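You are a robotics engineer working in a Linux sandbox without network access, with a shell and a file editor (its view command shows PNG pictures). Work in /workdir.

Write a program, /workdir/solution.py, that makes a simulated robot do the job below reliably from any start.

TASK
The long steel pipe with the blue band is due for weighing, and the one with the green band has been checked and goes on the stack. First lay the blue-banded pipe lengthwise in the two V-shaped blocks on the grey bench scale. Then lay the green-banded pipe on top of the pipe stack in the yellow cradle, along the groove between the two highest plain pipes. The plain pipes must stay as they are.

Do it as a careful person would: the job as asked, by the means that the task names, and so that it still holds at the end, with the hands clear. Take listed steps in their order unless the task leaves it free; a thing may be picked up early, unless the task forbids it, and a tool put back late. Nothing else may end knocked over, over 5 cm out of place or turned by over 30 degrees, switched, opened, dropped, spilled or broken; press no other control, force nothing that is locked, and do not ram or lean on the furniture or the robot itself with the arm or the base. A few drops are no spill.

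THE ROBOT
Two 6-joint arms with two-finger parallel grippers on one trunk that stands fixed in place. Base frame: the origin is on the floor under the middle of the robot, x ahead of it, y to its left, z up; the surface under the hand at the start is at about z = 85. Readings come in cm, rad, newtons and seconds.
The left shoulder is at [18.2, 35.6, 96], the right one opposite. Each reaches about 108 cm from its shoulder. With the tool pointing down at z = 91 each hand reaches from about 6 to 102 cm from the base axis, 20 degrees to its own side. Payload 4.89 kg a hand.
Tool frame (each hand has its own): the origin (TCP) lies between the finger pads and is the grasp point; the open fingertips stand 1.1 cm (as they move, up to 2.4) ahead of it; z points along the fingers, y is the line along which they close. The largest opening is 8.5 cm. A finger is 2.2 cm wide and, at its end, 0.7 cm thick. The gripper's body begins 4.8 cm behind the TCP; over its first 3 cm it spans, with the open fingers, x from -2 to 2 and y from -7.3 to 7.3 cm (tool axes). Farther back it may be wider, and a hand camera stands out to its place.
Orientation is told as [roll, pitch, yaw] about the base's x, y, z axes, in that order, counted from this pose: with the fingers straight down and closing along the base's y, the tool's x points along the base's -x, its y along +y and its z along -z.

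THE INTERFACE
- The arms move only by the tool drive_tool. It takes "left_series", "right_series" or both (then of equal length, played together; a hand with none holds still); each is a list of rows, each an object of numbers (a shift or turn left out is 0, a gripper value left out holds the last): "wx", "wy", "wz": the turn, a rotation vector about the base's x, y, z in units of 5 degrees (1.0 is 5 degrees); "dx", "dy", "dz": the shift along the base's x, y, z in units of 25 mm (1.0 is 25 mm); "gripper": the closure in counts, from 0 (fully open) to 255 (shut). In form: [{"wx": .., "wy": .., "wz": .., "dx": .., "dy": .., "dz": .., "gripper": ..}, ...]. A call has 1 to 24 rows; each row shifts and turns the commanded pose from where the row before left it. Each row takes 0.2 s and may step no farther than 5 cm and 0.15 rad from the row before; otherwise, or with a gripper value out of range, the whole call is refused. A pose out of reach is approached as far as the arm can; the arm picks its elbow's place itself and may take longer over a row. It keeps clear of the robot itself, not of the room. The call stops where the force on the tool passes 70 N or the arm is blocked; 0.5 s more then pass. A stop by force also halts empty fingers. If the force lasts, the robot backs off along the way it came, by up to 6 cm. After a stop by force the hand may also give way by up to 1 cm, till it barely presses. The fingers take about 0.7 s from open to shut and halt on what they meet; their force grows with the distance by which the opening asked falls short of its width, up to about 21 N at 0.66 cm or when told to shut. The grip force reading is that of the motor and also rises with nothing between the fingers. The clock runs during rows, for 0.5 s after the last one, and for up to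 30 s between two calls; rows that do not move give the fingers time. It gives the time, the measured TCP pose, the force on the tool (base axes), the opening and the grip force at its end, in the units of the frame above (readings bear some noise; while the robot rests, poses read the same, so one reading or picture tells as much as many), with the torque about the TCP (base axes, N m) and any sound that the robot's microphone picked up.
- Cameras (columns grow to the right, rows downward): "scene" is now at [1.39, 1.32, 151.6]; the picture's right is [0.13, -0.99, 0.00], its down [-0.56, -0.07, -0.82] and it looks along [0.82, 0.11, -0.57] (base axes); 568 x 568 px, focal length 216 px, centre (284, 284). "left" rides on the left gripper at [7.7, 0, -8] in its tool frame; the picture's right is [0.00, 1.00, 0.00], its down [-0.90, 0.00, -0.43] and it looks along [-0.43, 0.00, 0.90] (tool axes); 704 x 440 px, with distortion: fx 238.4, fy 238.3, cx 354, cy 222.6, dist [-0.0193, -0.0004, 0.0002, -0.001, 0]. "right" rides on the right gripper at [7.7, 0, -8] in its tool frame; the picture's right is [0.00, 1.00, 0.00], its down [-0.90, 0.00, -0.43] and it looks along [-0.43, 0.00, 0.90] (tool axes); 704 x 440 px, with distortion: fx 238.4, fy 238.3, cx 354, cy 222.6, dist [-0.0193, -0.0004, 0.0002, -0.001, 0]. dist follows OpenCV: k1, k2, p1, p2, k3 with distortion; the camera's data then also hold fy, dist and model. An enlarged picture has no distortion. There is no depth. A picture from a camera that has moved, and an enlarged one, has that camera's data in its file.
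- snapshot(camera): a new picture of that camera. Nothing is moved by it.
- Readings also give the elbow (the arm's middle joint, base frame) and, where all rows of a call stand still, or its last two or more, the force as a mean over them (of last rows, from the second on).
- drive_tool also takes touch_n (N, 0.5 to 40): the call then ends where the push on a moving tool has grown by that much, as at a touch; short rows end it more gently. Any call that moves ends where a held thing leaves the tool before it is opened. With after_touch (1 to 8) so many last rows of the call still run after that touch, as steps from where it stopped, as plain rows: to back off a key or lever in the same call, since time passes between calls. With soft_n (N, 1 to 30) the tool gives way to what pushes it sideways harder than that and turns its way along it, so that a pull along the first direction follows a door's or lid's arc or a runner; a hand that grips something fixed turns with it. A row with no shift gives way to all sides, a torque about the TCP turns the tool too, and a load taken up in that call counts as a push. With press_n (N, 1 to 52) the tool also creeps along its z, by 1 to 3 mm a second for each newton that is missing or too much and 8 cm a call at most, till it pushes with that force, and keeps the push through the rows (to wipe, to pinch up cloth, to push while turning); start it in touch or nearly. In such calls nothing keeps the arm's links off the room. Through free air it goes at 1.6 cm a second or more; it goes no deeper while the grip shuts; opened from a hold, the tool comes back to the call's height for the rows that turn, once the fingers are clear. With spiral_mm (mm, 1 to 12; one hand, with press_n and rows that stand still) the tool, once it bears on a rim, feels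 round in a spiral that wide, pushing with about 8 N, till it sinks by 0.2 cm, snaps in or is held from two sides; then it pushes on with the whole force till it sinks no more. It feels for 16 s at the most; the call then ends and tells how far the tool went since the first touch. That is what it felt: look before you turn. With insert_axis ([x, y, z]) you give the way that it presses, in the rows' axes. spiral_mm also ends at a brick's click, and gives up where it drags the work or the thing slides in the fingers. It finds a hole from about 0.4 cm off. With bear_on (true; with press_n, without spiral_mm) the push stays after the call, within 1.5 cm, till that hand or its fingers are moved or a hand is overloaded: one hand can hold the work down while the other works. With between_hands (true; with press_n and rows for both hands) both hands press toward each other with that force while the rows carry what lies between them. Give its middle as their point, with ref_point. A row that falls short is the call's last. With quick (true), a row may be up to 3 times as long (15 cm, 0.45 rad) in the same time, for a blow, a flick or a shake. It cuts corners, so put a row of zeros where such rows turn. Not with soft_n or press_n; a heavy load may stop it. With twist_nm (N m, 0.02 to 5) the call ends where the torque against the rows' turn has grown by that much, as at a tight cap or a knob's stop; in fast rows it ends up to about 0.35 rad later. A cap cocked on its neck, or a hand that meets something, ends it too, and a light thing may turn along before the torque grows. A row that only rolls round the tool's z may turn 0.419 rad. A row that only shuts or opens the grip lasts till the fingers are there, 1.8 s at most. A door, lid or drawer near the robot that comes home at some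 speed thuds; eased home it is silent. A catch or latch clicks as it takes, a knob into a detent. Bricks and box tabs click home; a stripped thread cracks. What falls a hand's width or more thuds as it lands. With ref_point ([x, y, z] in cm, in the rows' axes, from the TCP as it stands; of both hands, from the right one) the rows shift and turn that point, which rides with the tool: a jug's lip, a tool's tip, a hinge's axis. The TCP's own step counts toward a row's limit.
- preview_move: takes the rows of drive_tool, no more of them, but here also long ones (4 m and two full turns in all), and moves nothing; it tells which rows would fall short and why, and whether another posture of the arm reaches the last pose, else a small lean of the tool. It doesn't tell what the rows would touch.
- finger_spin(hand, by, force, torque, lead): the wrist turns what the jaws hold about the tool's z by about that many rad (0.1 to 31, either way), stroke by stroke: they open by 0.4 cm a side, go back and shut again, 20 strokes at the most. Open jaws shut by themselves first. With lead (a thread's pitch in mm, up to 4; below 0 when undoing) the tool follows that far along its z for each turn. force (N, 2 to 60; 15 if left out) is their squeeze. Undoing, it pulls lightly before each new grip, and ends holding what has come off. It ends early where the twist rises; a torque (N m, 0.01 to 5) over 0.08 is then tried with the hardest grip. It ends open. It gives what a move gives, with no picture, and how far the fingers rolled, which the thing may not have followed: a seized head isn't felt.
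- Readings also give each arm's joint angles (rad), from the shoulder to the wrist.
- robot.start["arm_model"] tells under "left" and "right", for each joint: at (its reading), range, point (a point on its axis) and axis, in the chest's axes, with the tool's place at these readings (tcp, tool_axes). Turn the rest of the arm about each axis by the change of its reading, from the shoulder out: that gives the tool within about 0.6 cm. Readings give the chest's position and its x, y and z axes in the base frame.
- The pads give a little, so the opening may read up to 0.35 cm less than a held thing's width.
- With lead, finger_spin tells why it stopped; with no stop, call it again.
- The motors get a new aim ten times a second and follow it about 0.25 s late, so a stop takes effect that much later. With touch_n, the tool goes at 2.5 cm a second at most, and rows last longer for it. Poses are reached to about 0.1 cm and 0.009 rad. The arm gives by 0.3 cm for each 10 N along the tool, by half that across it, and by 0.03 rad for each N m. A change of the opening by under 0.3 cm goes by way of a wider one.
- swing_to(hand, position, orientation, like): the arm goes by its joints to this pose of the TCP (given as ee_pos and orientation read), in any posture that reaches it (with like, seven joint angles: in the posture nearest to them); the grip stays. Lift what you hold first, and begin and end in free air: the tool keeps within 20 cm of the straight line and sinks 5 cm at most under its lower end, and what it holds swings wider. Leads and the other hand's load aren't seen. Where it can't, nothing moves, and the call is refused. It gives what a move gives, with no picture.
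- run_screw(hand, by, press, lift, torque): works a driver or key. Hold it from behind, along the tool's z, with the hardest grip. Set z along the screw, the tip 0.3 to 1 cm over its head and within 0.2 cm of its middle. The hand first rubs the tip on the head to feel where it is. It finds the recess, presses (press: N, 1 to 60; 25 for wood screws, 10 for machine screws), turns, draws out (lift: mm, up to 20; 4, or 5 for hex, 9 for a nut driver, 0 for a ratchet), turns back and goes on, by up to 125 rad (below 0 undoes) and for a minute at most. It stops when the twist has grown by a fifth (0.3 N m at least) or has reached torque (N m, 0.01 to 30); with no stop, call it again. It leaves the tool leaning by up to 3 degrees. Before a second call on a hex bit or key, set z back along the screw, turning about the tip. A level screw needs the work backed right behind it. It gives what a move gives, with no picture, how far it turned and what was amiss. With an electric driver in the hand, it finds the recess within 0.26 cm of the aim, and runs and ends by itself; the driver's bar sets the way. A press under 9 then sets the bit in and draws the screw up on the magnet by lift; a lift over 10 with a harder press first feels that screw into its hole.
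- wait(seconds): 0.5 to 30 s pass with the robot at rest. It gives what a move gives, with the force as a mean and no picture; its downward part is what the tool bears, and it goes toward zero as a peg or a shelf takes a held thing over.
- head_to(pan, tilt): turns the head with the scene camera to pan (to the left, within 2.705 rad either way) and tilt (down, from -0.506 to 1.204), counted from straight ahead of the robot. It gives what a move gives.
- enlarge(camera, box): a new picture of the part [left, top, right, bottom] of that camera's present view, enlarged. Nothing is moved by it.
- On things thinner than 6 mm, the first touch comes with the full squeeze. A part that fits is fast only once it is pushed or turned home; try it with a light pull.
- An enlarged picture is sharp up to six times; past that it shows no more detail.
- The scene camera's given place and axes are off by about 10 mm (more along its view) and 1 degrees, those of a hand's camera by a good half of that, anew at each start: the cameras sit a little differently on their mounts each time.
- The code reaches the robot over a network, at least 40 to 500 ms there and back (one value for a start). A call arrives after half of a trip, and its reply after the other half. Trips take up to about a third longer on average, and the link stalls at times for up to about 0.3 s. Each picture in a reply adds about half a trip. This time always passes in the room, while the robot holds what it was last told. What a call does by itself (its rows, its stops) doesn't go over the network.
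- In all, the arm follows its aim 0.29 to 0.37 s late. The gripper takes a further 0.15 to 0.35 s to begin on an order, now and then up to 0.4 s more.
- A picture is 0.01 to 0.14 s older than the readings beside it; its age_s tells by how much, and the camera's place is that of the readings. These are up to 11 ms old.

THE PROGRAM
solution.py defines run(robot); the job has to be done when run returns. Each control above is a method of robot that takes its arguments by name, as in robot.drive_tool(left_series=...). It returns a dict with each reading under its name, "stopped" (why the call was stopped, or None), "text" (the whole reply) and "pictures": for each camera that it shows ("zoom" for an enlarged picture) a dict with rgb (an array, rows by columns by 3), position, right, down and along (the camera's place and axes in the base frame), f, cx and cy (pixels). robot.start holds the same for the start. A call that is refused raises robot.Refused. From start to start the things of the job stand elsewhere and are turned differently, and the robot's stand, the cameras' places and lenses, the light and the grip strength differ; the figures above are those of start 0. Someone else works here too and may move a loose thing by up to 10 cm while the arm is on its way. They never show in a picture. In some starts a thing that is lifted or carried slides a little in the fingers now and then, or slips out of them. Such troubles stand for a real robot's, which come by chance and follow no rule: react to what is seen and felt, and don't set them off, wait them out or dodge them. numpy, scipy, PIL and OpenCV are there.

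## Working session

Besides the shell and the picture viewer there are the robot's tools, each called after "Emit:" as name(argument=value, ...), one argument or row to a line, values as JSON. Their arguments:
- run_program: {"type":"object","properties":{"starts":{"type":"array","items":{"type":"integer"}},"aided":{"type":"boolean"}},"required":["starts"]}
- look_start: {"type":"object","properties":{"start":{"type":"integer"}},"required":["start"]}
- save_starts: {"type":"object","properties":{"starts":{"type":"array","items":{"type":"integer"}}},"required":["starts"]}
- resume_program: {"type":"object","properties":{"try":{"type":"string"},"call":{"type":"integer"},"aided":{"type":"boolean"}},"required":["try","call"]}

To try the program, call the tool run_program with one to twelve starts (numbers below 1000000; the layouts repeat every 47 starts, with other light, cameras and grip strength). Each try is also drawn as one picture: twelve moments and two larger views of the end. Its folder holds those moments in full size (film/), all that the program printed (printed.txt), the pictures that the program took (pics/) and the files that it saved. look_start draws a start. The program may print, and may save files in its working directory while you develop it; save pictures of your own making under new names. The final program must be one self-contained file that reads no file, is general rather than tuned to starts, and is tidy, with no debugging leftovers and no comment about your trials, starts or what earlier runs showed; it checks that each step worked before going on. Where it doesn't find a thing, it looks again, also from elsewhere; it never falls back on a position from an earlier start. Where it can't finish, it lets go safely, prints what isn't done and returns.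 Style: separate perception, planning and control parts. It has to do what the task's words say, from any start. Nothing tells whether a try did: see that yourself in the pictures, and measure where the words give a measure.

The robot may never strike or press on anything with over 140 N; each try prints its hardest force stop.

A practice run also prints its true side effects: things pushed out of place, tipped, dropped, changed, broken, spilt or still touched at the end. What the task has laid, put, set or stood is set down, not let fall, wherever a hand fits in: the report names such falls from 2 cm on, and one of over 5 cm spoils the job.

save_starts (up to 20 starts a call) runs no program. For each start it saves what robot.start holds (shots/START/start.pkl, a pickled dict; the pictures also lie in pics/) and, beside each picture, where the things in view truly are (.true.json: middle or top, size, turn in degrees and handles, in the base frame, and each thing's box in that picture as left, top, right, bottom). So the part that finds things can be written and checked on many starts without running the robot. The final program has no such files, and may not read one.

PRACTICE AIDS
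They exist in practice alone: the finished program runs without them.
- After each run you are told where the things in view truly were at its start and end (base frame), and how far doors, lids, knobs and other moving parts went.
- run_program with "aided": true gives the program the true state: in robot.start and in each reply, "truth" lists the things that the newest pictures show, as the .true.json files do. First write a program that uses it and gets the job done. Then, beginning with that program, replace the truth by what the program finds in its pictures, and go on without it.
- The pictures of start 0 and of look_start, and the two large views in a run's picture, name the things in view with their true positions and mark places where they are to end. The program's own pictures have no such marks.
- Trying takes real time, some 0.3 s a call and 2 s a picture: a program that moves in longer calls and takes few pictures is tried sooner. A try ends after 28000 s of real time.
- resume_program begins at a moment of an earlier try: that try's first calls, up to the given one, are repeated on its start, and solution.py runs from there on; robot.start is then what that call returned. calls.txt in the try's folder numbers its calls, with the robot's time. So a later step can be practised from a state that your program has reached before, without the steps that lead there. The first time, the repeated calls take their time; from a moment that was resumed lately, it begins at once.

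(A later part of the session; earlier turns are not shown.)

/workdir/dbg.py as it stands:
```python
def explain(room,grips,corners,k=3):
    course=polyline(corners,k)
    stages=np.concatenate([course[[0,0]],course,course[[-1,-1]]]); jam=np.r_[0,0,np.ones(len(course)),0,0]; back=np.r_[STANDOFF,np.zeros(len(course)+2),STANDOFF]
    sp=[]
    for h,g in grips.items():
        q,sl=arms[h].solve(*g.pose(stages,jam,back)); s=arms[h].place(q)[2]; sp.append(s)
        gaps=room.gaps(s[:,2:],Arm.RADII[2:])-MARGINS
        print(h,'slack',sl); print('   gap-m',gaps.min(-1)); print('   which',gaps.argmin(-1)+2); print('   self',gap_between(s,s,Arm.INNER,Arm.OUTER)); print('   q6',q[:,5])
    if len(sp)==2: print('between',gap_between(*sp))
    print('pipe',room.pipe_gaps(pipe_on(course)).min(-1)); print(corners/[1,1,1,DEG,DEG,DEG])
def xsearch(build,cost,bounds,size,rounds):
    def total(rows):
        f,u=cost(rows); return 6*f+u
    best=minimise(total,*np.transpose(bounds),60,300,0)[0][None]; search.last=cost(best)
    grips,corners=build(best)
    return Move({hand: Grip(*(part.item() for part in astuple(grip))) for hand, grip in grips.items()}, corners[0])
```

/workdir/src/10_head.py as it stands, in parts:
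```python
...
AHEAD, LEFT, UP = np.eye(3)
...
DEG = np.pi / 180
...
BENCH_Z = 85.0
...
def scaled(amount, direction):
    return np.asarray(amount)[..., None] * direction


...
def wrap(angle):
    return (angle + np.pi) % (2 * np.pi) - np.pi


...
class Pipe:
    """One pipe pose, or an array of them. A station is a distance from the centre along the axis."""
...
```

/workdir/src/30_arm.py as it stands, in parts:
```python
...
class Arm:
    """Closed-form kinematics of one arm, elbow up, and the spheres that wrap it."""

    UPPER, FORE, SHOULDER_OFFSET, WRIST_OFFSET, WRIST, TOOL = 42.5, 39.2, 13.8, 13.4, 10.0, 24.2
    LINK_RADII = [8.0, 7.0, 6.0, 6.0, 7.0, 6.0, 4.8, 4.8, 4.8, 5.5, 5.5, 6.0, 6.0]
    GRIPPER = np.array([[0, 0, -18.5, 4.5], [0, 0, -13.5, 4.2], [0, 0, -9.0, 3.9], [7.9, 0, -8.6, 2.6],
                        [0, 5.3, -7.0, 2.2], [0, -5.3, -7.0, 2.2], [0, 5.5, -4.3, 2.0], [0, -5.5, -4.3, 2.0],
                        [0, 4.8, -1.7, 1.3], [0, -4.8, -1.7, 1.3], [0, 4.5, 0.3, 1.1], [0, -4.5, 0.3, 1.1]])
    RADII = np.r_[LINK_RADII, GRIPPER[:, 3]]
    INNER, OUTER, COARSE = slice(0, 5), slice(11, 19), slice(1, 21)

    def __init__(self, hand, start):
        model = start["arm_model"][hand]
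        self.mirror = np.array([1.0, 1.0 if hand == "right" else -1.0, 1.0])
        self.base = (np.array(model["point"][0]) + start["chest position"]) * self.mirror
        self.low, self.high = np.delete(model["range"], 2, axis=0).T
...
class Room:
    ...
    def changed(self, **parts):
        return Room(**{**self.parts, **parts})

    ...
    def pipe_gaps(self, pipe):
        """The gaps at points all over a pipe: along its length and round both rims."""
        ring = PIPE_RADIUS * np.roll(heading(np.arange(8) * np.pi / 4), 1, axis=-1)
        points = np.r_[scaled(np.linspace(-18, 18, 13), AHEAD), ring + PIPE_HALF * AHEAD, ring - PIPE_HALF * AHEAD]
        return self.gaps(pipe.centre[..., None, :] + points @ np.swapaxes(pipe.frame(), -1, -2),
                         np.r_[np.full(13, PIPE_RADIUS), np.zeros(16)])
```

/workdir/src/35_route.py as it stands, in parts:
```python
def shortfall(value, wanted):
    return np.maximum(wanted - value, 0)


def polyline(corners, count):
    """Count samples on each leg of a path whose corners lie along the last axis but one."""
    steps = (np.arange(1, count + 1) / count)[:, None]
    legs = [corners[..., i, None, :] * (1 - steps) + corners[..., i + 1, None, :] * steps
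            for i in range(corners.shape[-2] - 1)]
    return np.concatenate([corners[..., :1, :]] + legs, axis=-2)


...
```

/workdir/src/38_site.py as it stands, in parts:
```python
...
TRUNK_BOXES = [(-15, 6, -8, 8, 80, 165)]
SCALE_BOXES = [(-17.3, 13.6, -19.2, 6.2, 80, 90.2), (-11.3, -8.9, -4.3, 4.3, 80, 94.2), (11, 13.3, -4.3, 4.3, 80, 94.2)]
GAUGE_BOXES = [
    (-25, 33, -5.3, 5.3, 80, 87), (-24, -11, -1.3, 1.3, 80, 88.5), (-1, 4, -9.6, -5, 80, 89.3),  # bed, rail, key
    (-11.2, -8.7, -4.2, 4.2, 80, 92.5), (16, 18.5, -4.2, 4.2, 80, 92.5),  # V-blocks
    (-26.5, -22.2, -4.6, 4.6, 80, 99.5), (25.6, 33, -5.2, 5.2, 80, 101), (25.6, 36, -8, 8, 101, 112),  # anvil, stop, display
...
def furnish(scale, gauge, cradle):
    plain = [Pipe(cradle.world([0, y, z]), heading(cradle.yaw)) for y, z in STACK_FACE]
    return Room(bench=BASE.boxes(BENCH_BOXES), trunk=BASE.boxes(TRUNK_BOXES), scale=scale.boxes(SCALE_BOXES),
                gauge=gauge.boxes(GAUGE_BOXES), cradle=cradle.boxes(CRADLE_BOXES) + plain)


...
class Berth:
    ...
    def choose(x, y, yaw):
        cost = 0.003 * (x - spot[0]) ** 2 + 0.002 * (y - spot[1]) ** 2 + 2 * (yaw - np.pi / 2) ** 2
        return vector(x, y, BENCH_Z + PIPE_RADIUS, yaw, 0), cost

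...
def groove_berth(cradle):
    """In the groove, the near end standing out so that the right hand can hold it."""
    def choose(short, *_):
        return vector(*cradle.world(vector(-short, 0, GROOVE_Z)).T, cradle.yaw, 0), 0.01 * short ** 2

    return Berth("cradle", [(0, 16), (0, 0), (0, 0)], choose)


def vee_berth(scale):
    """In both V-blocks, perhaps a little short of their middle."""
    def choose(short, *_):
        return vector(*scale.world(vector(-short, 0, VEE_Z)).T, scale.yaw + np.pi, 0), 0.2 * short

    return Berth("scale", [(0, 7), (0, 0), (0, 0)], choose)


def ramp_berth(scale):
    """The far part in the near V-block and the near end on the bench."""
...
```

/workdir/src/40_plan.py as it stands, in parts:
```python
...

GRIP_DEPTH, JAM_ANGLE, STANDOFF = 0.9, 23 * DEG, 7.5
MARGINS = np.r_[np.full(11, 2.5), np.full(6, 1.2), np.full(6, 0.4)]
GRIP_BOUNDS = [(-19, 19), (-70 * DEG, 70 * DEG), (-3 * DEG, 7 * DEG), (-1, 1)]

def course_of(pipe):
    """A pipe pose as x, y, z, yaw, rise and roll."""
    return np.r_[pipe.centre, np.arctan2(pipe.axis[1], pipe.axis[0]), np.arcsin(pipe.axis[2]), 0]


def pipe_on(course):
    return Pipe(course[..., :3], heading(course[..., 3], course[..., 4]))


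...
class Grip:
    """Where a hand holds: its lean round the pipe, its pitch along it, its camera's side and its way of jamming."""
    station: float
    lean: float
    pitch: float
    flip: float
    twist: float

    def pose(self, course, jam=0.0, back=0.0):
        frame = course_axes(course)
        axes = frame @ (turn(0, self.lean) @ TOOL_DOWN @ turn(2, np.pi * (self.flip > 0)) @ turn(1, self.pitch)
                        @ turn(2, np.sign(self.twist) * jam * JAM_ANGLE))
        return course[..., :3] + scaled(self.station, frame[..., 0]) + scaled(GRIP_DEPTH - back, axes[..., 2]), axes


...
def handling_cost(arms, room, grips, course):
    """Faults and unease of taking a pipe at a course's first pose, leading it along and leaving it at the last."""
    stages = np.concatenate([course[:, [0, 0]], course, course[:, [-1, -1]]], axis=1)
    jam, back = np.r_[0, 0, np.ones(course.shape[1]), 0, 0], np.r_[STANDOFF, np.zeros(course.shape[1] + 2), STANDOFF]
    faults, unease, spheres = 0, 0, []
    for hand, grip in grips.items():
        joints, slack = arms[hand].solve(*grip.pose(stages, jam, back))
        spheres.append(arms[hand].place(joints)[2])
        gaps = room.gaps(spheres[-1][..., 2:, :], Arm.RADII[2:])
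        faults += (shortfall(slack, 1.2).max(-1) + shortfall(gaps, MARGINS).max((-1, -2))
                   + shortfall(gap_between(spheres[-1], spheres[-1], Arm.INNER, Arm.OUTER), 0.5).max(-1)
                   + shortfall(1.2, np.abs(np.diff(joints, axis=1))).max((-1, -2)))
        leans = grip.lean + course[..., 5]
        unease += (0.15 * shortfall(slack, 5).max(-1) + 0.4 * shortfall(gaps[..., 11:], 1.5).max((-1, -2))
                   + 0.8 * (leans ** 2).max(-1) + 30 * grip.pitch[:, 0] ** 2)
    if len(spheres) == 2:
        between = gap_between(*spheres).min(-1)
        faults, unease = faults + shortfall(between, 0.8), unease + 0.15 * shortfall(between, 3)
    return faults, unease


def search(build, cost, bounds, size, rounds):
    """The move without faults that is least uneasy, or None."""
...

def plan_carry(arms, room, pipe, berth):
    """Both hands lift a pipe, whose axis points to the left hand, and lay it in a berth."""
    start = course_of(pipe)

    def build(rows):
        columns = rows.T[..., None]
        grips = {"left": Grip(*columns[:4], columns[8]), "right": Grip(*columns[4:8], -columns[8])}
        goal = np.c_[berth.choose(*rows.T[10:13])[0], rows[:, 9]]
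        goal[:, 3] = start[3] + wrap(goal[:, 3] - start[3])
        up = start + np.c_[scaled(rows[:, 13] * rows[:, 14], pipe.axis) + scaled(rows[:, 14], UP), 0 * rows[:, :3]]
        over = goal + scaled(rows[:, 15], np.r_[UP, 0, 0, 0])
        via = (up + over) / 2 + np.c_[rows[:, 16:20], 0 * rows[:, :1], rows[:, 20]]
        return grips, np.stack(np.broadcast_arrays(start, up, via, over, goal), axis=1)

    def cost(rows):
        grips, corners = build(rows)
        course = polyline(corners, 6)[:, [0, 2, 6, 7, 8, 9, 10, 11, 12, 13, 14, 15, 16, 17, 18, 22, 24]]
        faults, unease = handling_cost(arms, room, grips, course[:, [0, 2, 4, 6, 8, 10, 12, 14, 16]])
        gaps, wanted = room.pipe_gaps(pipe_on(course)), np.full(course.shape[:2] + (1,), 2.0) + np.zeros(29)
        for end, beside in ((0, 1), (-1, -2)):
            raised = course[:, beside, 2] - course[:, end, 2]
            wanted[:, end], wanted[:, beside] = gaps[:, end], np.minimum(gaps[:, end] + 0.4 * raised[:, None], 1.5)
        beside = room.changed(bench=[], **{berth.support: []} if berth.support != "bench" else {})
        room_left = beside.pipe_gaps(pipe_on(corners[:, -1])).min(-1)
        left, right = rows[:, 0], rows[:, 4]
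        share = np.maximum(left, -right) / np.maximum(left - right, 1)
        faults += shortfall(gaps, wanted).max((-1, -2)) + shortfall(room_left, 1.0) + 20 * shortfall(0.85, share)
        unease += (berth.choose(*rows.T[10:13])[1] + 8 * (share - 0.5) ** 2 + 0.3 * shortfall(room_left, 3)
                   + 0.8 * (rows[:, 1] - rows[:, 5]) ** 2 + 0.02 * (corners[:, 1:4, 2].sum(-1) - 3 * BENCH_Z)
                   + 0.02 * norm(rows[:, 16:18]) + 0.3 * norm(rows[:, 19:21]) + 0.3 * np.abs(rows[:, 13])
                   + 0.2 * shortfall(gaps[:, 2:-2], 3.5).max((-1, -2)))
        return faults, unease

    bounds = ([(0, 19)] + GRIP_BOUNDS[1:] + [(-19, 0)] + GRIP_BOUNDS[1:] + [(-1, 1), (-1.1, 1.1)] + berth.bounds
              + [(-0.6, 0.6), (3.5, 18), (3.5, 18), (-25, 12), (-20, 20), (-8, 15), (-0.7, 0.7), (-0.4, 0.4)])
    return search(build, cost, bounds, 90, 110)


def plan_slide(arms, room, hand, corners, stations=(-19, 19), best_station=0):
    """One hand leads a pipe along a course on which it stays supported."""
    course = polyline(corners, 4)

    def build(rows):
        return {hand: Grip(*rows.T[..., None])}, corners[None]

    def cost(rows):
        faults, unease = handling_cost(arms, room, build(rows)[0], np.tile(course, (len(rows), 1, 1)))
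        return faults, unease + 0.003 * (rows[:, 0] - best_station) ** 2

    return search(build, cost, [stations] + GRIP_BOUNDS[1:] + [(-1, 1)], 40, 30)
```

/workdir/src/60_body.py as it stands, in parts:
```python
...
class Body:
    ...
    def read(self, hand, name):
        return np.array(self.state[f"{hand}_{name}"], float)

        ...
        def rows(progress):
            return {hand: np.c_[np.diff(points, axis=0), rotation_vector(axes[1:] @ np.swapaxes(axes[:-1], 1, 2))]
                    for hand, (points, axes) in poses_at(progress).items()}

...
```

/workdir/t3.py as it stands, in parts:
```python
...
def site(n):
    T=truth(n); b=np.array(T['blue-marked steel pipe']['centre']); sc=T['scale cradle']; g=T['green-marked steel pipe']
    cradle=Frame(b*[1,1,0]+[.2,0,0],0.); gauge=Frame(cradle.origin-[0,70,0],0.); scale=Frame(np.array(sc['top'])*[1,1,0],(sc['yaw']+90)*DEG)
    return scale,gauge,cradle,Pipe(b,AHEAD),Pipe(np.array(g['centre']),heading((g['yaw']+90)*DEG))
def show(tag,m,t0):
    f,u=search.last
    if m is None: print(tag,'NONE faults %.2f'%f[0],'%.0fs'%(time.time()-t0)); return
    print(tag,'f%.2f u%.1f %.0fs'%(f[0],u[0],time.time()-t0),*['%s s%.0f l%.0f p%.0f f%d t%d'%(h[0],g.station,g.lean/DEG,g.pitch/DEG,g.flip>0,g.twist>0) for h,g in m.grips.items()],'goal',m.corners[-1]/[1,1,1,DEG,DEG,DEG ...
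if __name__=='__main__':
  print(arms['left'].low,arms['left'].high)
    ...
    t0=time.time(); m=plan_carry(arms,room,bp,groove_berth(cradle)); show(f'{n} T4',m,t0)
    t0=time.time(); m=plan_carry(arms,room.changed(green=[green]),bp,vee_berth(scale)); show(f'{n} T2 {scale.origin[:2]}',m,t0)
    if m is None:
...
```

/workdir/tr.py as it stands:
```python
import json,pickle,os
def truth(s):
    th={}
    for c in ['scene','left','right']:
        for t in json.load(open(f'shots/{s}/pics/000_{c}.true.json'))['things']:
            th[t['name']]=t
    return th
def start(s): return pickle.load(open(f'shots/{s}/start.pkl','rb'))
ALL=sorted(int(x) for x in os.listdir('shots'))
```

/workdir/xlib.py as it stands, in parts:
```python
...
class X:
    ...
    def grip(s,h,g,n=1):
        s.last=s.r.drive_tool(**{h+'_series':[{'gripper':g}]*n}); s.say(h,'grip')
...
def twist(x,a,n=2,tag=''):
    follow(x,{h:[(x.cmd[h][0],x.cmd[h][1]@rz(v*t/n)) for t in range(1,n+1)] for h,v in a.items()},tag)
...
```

View /workdir/runs/016_start10/film.png

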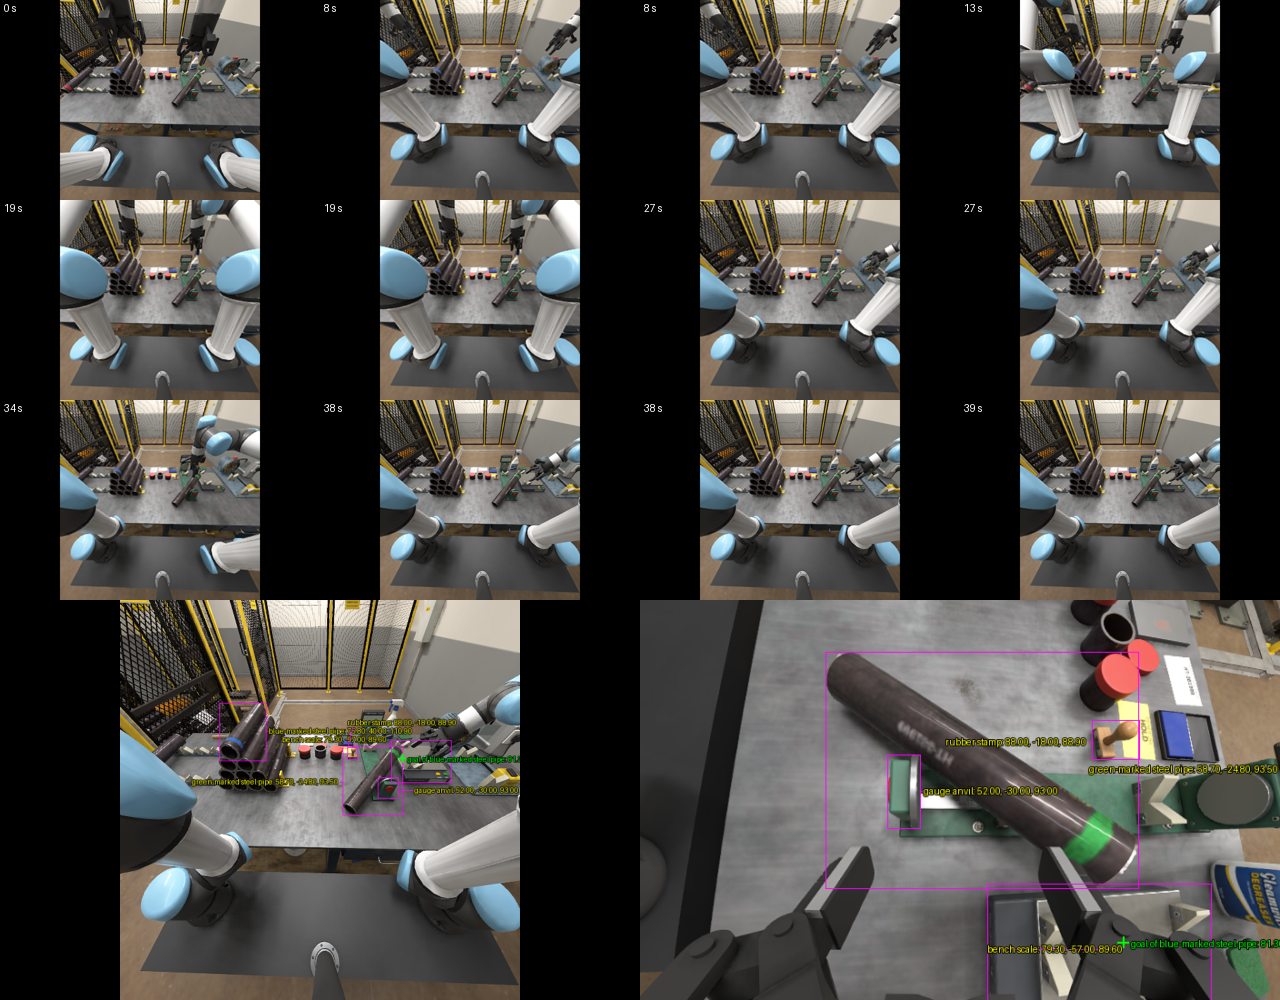

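```bash
cd /workdir; sed -i 's/^TRUNK_BOXES = .*/TRUNK_BOXES = [(-6, 3, -3.5, 3.5, 80, 145), (-10, 7, -9, 9, 143, 165)]/' src/38_site.py
sed -i 's/return search(build, cost, bounds, 90, 110)/return search(build, cost, bounds, 70, 260)/' src/40_plan.py
cat > t5.py <<'E'
exec(open('t3.py').read().split("if __name__")[0]); exec(open('dbg.py').read()); search=xsearch
for n in map(int,sys.argv[2:]):
    scale,gauge,cradle,blue,green=site(n); room=furnish(scale,gauge,cradle)
    spot=np.array([47,cradle.origin[1]-38]); bp=Pipe(np.r_[spot,88.8],LEFT)
    if sys.argv[1]=='4': t0=time.time(); m=plan_carry(arms,room,bp,groove_berth(cradle)); show(f'{n} T4 {cradle.origin[:2]}',m,t0)
    if sys.argv[1]=='2':
        t0=time.time(); m=plan_carry(arms,room.changed(green=[green]),bp,vee_berth(scale)); show(f'{n} T2 {scale.origin[:2]}',m,t0)
        if search.last[0][0]>0.1:
            t0=time.time(); m=plan_carry(arms,room.changed(green=[green]),bp,ramp_berth(scale)); show(f'{n}   S2',m,t0)
E
export OMP_NUM_THREADS=1 OPENBLAS_NUM_THREADS=1; (python3 t5.py 4 0 1 2 6 21 43; python3 t5.py 2 32 12 21 18 33 45 43 27  )>/tmp/a & python3 t5.py 2 2 8 17 38 6 23 5 29 39; wait; cat /tmp/a
```

```text
2 T2 [ 80.4 -45.5] f0.00 u3.8 4s l s19 l0 p-2 f1 t1 r s-12 l-5 p-0 f1 t0 goal [ 76.2 -45.5  96.1 180.    0.   40.9] z [ 88.8 104.6 115.7 101.5  96.1]
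8 T2 [ 83.1 -45.5] f0.00 u4.4 4s l s19 l0 p-2 f1 t1 r s-12 l-5 p-0 f1 t0 goal [ 76.2 -45.5  96.1 180.    0.   40.8] z [ 88.8 100.3 115.9 101.5  96.1]
17 T2 [ 82.6 -50.5] f3.75 u5.1 4s l s19 l1 p-3 f1 t1 r s-12 l-4 p-1 f1 t0 goal [ 75.7 -50.5  96.1 180.    0.   39.5] z [ 88.8  96.8 113.4 100.   96.1]
17   S2 f0.00 u3.0 4s l s15 l9 p-1 f1 t0 r s-19 l-0 p0 f1 t1 goal [ 56.9 -49.   93.2 174.7 -11.6  18.3] z [ 88.8 106.5 105.8  98.6  93.2]
38 T2 [ 87.5 -40.5] f0.00 u4.3 4s l s19 l0 p-2 f1 t1 r s-7 l-4 p-3 f1 t0 goal [ 82.2 -40.5  96.1 180.    0.   39.4] z [ 88.8  98.8 113.6 101.5  96.1]
6 T2 [ 89.1 -50.5] f7.59 u5.8 4s l s19 l1 p-3 f1 t1 r s-8 l-3 p-3 f1 t0 goal [ 82.2 -50.5  96.1 180.    0.   38.4] z [ 88.8 103.4 110.6 100.   96.1]
6   S2 f0.00 u3.5 4s l s16 l5 p-1 f1 t1 r s-12 l-0 p-0 f1 t0 goal [ 62.5 -48.5  93.1 173.  -11.3  16.7] z [ 88.8 103.6 118.6 103.6  93.1]
23 T2 [ 90.9 -45.5] f4.15 u6.0 4s l s19 l1 p-3 f1 t1 r s-6 l-4 p-3 f1 t0 goal [ 83.9 -45.5  96.1 180.    0.   41. ] z [ 88.8  99.5 110.1  99.8  96.1]
23   S2 f0.00 u3.0 4s l s16 l3 p-1 f1 t1 r s-12 l0 p-0 f1 t0 goal [ 64.2 -44.2  93.1 175.4 -11.3  16.8] z [ 88.8 104.9 114.2  98.5  93.1]
5 T2 [ 89.4 -45.5] f3.25 u5.4 4s l s19 l1 p-3 f1 t1 r s-8 l-4 p-3 f1 t0 goal [ 82.4 -45.5  96.1 180.    0.   40.4] z [ 88.8 100.9 114.2 100.   96.1]
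5   S2 f0.00 u2.7 4s l s16 l4 p-1 f1 t1 r s-12 l0 p0 f1 t0 goal [ 62.7 -44.4  93.1 176.2 -11.3  17.5] z [ 88.8 102.9 115.1  98.5  93.1]
29 T2 [ 78.5 -50.5] f1.23 u5.1 4s l s19 l-0 p-3 f1 t0 r s-14 l-7 p0 f1 t1 goal [ 71.6 -50.5  96.1 180.    0.   42.1] z [ 88.8  99.6 114.4 100.   96.1]
29   S2 f0.00 u2.7 4s l s15 l4 p-0 f1 t1 r s-17 l-0 p-0 f1 t0 goal [ 56.3 -49.3  93.6 174.2 -12.8  23.5] z [ 88.8 104.6 115.   99.2  93.6]
39 T2 [ 83.  -50.5] f3.43 u5.1 4s l s19 l-0 p-3 f1 t0 r s-12 l-5 p-1 f1 t1 goal [ 76.  -50.5  96.1 180.    0.   42.8] z [ 88.8 100.9 114.1 100.   96.1]
39   S2 f0.00 u2.6 4s l s15 l6 p-1 f1 t1 r s-12 l-1 p0 f1 t0 goal [ 56.3 -48.8  93.1 174.2 -11.3  20.3] z [88.8 92.3 95.2 98.7 93.1]
0 T4 [76. 50.] f0.55 u7.1 4s l s15 l-23 p-0 f0 t1 r s-15 l15 p-3 f0 t0 goal [ 60.   50.  110.9   0.    0.   31.3] z [ 88.8  95.1 118.7 114.4 110.9]
1 T4 [81. 45.] f0.14 u6.6 4s l s10 l-17 p-1 f0 t0 r s-19 l15 p-3 f0 t1 goal [ 65.   45.  110.9   0.    0.   19.9] z [ 88.8  92.3 118.4 114.4 110.9]
2 T4 [76. 45.] f0.10 u6.3 4s l s13 l-16 p-0 f0 t0 r s-15 l15 p-3 f0 t1 goal [ 60.5  45.  110.9   0.    0.   18.8] z [ 88.8  98.6 118.7 114.4 110.9]
6 T4 [76. 40.] f0.00 u4.6 4s l s12 l-15 p-1 f0 t0 r s-15 l15 p-3 f0 t1 goal [ 66.9  40.  110.9   0.    0.   16. ] z [ 88.8  98.6 118.7 114.4 110.9]
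21 T4 [81. 40.] f0.00 u5.0 4s l s10 l-15 p-2 f0 t0 r s-19 l15 p-3 f0 t1 goal [ 70.7  40.  110.9   0.    0.   16. ] z [ 88.8  92.8 118.6 114.4 110.9]
43 T4 [81. 50.] f0.63 u7.2 4s l s12 l-24 p-1 f0 t0 r s-19 l15 p-3 f0 t1 goal [ 65.   50.  110.9   0.    0.   33.3] z [ 88.8  95.8 118.8 114.4 110.9]
32 T2 [ 54.7 -40.5] f0.00 u1.8 4s l s16 l0 p-0 f1 t1 r s-8 l0 p0 f1 t0 goal [ 54.7 -40.5  96.1 180.    0.   22.1] z [ 88.8 105.4 111.7 101.5  96.1]
12 T2 [ 62.3 -50.5] f0.00 u2.8 4s l s19 l3 p-1 f1 t1 r s-8 l-3 p-0 f1 t0 goal [ 62.3 -50.5  96.1 180.    0.   36.4] z [ 88.8 105.1 113.3 101.5  96.1]
21 T2 [ 67.4 -50.5] f0.00 u3.1 4s l s19 l4 p-2 f1 t1 r s-8 l-3 p-0 f1 t0 goal [ 67.4 -50.5  96.1 180.    0.   37.3] z [ 88.8 103.9 112.6 101.5  96.1]
18 T2 [ 62.  -45.5] f0.00 u1.8 4s l s19 l0 p-0 f1 t0 r s-16 l-1 p-0 f1 t1 goal [ 62.  -45.5  96.1 180.    0.   31.4] z [ 88.8 104.3 111.7 101.5  96.1]
33 T2 [ 74. -49.] f0.00 u3.6 4s l s19 l0 p-2 f1 t1 r s-12 l-6 p0 f1 t0 goal [ 70.9 -49.   96.1 180.    0.   41.7] z [ 88.8 105.8 111.2 101.5  96.1]
45 T2 [ 74. -41.] f0.00 u2.5 4s l s19 l1 p-1 f1 t1 r s-8 l-0 p-0 f1 t0 goal [ 74.  -41.   96.1 180.    0.   30.1] z [ 88.8 101.9 113.1 103.6  96.1]
43 T2 [ 79.  -46.2] f0.00 u3.6 4s l s19 l0 p-2 f1 t1 r s-12 l-5 p-0 f1 t0 goal [ 75.7 -46.2  96.1 180.    0.   42. ] z [ 88.8 104.6 111.9 101.5  96.1]
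27 T2 [ 78.2 -50.5] f1.09 u5.1 4s l s19 l-0 p-3 f1 t0 r s-14 l-7 p0 f1 t1 goal [ 71.2 -50.5  96.1 180.    0.   42.1] z [ 88.8  99.7 114.4 100.   96.1]
27   S2 f0.00 u2.7 4s l s14 l4 p-0 f1 t1 r s-18 l0 p0 f1 t0 goal [ 55.5 -49.3  93.6 174.4 -12.6  24.8] z [ 88.8 103.8 117.4 101.1  93.6]
```

```bash
cd /workdir; python3 - <<'E'
s=open('src/30_arm.py').read()
s=s.replace("[0, 4.8, -1.7, 1.3], [0, -4.8, -1.7, 1.3], [0, 4.5, 0.3, 1.1], [0, -4.5, 0.3, 1.1]])","[0, 4.8, -1.3, 1.2], [0, -4.8, -1.3, 1.2], [0, 4.65, 0.7, 0.45], [0, -4.65, 0.7, 0.45]])")
open('src/30_arm.py','w').write(s)
s=open('src/38_site.py').read()
s=s.replace("(-11.3, -8.9, -4.3, 4.3, 80, 94.2), (11, 13.3, -4.3, 4.3, 80, 94.2)]","(-13.3, -6.9, -4.6, 4.6, 80, 94.2), (9, 15.3, -4.6, 4.6, 80, 94.2)]")
s=s.replace("(-11.2, -8.7, -4.2, 4.2, 80, 92.5), (16, 18.5, -4.2, 4.2, 80, 92.5)","(-13.2, -6.7, -4.6, 4.6, 80, 92.5), (14, 20.5, -4.6, 4.6, 80, 92.5)")
s=s.replace("(-1, 4, -9.6, -5, 80, 89.3)","(-2, 5, -10.5, -4.5, 80, 90)")
open('src/38_site.py','w').write(s)
s=open('src/40_plan.py').read()
s=s.replace("GRIP_DEPTH, JAM_ANGLE, STANDOFF = 0.9, 23 * DEG, 7.5","FULL_DEPTH, JAM_ANGLE, STANDOFF = 0.9, 23 * DEG, 7.5")
s=s.replace("np.full(6, 0.4)]","np.full(4, 0.5), 0.05, 0.05]")
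s=s.replace("(-3 * DEG, 7 * DEG), (-1, 1)]","(-3 * DEG, 7 * DEG), (0.5, FULL_DEPTH), (-1, 1)]")
s=s.replace("    pitch: float\n","    pitch: float\n    depth: float\n").replace("scaled(GRIP_DEPTH - back","scaled(self.depth - back")
s=s.replace("+ 30 * grip.pitch[:, 0] ** 2)","+ 30 * grip.pitch[:, 0] ** 2 + 3 * (FULL_DEPTH - grip.depth[:, 0]))")
a=s.index("def plan_carry"); b=s.index("def plan_slide")
s=s[:a]+'''def plan_carry(arms, room, pipe, berth):
    """Both hands lift a pipe, whose axis points to the left hand, and lay it in a berth."""
    start = course_of(pipe)
    beside_berth = room.changed(**dict.fromkeys(["bench", berth.support], []))

    def build(rows):
        left, right, (twist, roll), choice, (slant, lift, drop), detour = np.split(rows.T, [5, 10, 12, 15, 18])
        grips = {"left": Grip(*left[..., None], twist[:, None]), "right": Grip(*right[..., None], -twist[:, None])}
        goal = np.c_[berth.choose(*choice)[0], roll]
        goal[:, 3] = start[3] + wrap(goal[:, 3] - start[3])
        up = start + scaled(lift, np.c_[UP + scaled(slant, pipe.axis), np.zeros((len(rows), 3))])
        over = goal + scaled(drop, np.r_[UP, 0, 0, 0])
        via = (up + over) / 2 + np.insert(detour, 4, 0, axis=0).T
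        return grips, np.stack(np.broadcast_arrays(start, up, via, over, goal), axis=1)

    def cost(rows):
        grips, corners = build(rows)
        course = polyline(corners, 6)[:, np.r_[0, 2, 6:19, 22, 24]]
        faults, unease = handling_cost(arms, room, grips, course[:, ::2])
        gaps = room.pipe_gaps(pipe_on(course))
        faults += shortfall(gaps[:, 2:-2], 1.8).max((-1, -2))
        for end, beside in ((0, 1), (-1, -2)):
            raised = course[:, beside, 2:3] - course[:, end, 2:3]
            faults += shortfall(gaps[:, beside], np.minimum(gaps[:, end] + 0.4 * raised, 1.5)).max(-1)
        room_left = beside_berth.pipe_gaps(pipe_on(corners[:, -1])).min(-1)
        left, right = grips.values()
        share = (np.maximum(left.station, -right.station) / np.maximum(left.station - right.station, 1))[:, 0]
        faults += shortfall(room_left, 1.0) + 20 * shortfall(0.85, share)
        unease += (berth.choose(*rows.T[12:15])[1] + 8 * (share - 0.5) ** 2 + 0.8 * (left.lean - right.lean)[:, 0] ** 2
                   + 0.3 * shortfall(room_left, 3) + 0.2 * shortfall(gaps[:, 2:-2], 3.5).max((-1, -2))
                   + 0.02 * (corners[:, 1:4, 2] - BENCH_Z).sum(-1) + np.abs(rows[:, 15:]) @ [0.3, 0, 0, 0.02, 0.02, 0, 0.3, 0.3])
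        return faults, unease

    bounds = ([(0, 19.3)] + GRIP_BOUNDS[1:] + [(-19.3, 0)] + GRIP_BOUNDS[1:] + [(-1, 1), (-1.1, 1.1)] + berth.bounds
              + [(-0.6, 0.6), (3, 18), (3, 18), (-25, 12), (-20, 20), (-8, 15), (-0.7, 0.7), (-0.4, 0.4)])
    return search(build, cost, bounds, 70, 260)


'''+s[b:]
open('src/40_plan.py','w').write(s)
s=open('t3.py').read()
s=s.replace("p%.0f f%d t%d'%(h[0],g.station,g.lean/DEG,g.pitch/DEG,","p%.0f d%.1f f%d t%d'%(h[0],g.station,g.lean/DEG,g.pitch/DEG,g.depth,")
open('t3.py','w').write(s)
E
export OMP_NUM_THREADS=1 OPENBLAS_NUM_THREADS=1; (python3 t5.py 4 0 1 2 6 21 43;  )>/tmp/a & python3 t5.py 2 8 17 38 29 33; wait; cat /tmp/a
```

```text
8 T2 [ 83.1 -45.5] f0.00 u4.9 4s l s19 l-2 p-3 d0.9 f1 t0 r s-11 l-7 p-1 d0.9 f1 t1 goal [ 76.1 -45.5  96.1 180.    0.   42.7] z [ 88.8 105.  113.7 102.9  96.1]
17 T2 [ 82.6 -50.5] f3.72 u6.0 4s l s19 l0 p-3 d0.5 f1 t1 r s-12 l-4 p-1 d0.9 f1 t0 goal [ 75.6 -50.5  96.1 180.    0.   40.7] z [ 88.8 104.5 116.4 101.5  96.1]
17   S2 f0.00 u3.0 4s l s17 l12 p-1 d0.9 f1 t0 r s-19 l-2 p-0 d0.9 f1 t1 goal [ 57.8 -49.   93.3 174.3 -11.9  16.3] z [ 88.8 103.7 118.  102.2  93.3]
38 T2 [ 87.5 -40.5] f0.00 u4.3 4s l s19 l0 p-2 d0.9 f1 t1 r s-8 l-3 p-3 d0.9 f1 t0 goal [ 80.5 -40.5  96.1 180.    0.   37.6] z [ 88.8  99.8 111.3 102.9  96.1]
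29 T2 [ 78.5 -50.5] f1.11 u5.8 4s l s19 l0 p-3 d0.5 f1 t1 r s-13 l-5 p-0 d0.9 f1 t0 goal [ 71.5 -50.5  96.1 180.    0.   42.4] z [ 88.8 100.1 114.9  99.8  96.1]
29   S2 f0.00 u2.7 3s l s14 l8 p-0 d0.9 f1 t0 r s-18 l-3 p-0 d0.9 f1 t1 goal [ 55.4 -49.3  93.5 174.6 -12.5  21.6] z [ 88.8 103.8 117.4 101.   93.5]
33 T2 [ 74. -49.] f0.00 u3.8 3s l s18 l3 p-1 d0.9 f1 t0 r s-9 l-4 p-0 d0.9 f1 t1 goal [ 69.3 -49.   96.1 180.    0.   39.4] z [ 88.8 106.  110.5 101.5  96.1]
0 T4 [76. 50.] f0.00 u6.1 4s l s14 l-23 p-0 d0.9 f0 t1 r s-15 l23 p-2 d0.9 f0 t0 goal [ 65.2  50.  110.9   0.    0.   32. ] z [ 88.8  98.2 118.4 113.9 110.9]
1 T4 [81. 45.] f0.00 u5.2 4s l s9 l-23 p-3 d0.9 f0 t0 r s-19 l13 p-2 d0.9 f0 t1 goal [ 71.8  45.  110.9   0.    0.   32.1] z [ 88.8  95.7 118.9 114.7 110.9]
2 T4 [76. 45.] f0.00 u4.8 4s l s12 l-23 p-1 d0.9 f0 t0 r s-16 l13 p-2 d0.9 f0 t1 goal [ 67.9  45.  110.9   0.    0.   32. ] z [ 88.8  99.2 118.9 114.7 110.9]
6 T4 [76. 40.] f0.00 u4.1 4s l s12 l-23 p-1 d0.9 f0 t0 r s-16 l3 p-1 d0.9 f0 t1 goal [ 67.5  40.  110.9   0.    0.   32. ] z [ 88.8  99.1 118.9 114.7 110.9]
21 T4 [81. 40.] f0.00 u4.5 4s l s8 l-23 p-3 d0.9 f0 t0 r s-19 l3 p-1 d0.9 f0 t1 goal [ 72.8  40.  110.9   0.    0.   32.1] z [ 88.8  92.7 118.7 114.8 110.9]
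43 T4 [81. 50.] f0.00 u6.5 4s l s12 l-23 p-1 d0.9 f0 t0 r s-19 l21 p-3 d0.9 f0 t1 goal [ 68.4  50.  110.9   0.    0.   32.1] z [ 88.8  93.9 118.4 113.9 110.9]
```

Emit:
run_program(
  starts=[0],
  aided=true,
)

```text
start 0: the program ran to its end; ended at 1017 s after 416 calls; force stops 1, the hardest at 70 N; side effects: none; picture: runs/017_start0/film.png
truly, at the start (base frame, cm): blue-marked steel pipe middle [75.8, 50.0, 110.9], turned -90.0 degrees; scale cradle top [74.0, -37.2, 92.3], turned -90.0 degrees; green-marked steel pipe middle [79.8, -20.0, 94.4], turned -90.0 degrees; pipe stack top top [76.0, 50.0, 107.1], turned -90.0 degrees; gauge anvil middle [52.0, -20.0, 93.0], slid to -0.0 (shut 0.0, open 6.2)
truly, at the end (base frame, cm): blue-marked steel pipe middle [73.3, -37.2, 96.2], turned 90.0 degrees; scale cradle top [74.0, -37.2, 92.3], turned -90.0 degrees; green-marked steel pipe middle [74.7, 50.0, 110.9], turned 90.0 degrees; scale power key middle [59.5, -53.7, 89.6], slid to -0.0 (shut 0.0, open 0.4); tare key middle [59.5, -49.7, 89.6], slid to -0.0 (shut 0.0, open 0.4); steel pipe middle [76.2, 53.8, 104.4], turned -90.0 degrees
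truly, parts that move: gauge anvil slides from 0 (shut) to 62 (open) mm: -0 at the start, -0 to -0 on the way, -0 at the end; tare key slides from 0 (shut) to 4 (open) mm: -0 at the start, -0 to -0 on the way, -0 at the end; scale power key slides from 0 (shut) to 4 (open) mm: -0 at the start, -0 to -0 on the way, -0 at the end; gauge power key slides from 0 (shut) to 4 (open) mm: -0 at the start, -0 to -0 on the way, -0 at the end; deburrer hood turns from 0 (shut) to 100 (open) degrees: -0 at the start, -0 to -0 on the way, -0 at the end; left bench drawer slides from 0 (shut) to 340 (open) mm: 0 at the start, 0 to 0 on the way, 0 at the end; degreaser spray trigger turns from 0 (shut) to 20 (open) degrees: -0 at the start, -0 to -0 on the way, -0 at the end; deburrer switch turns from -9 (shut) to 9 (open) degrees: -9 at the start, -9 to -9 on the way, -9 at the end
Trying again: the hands were stopped with the pipe.
Done.
```

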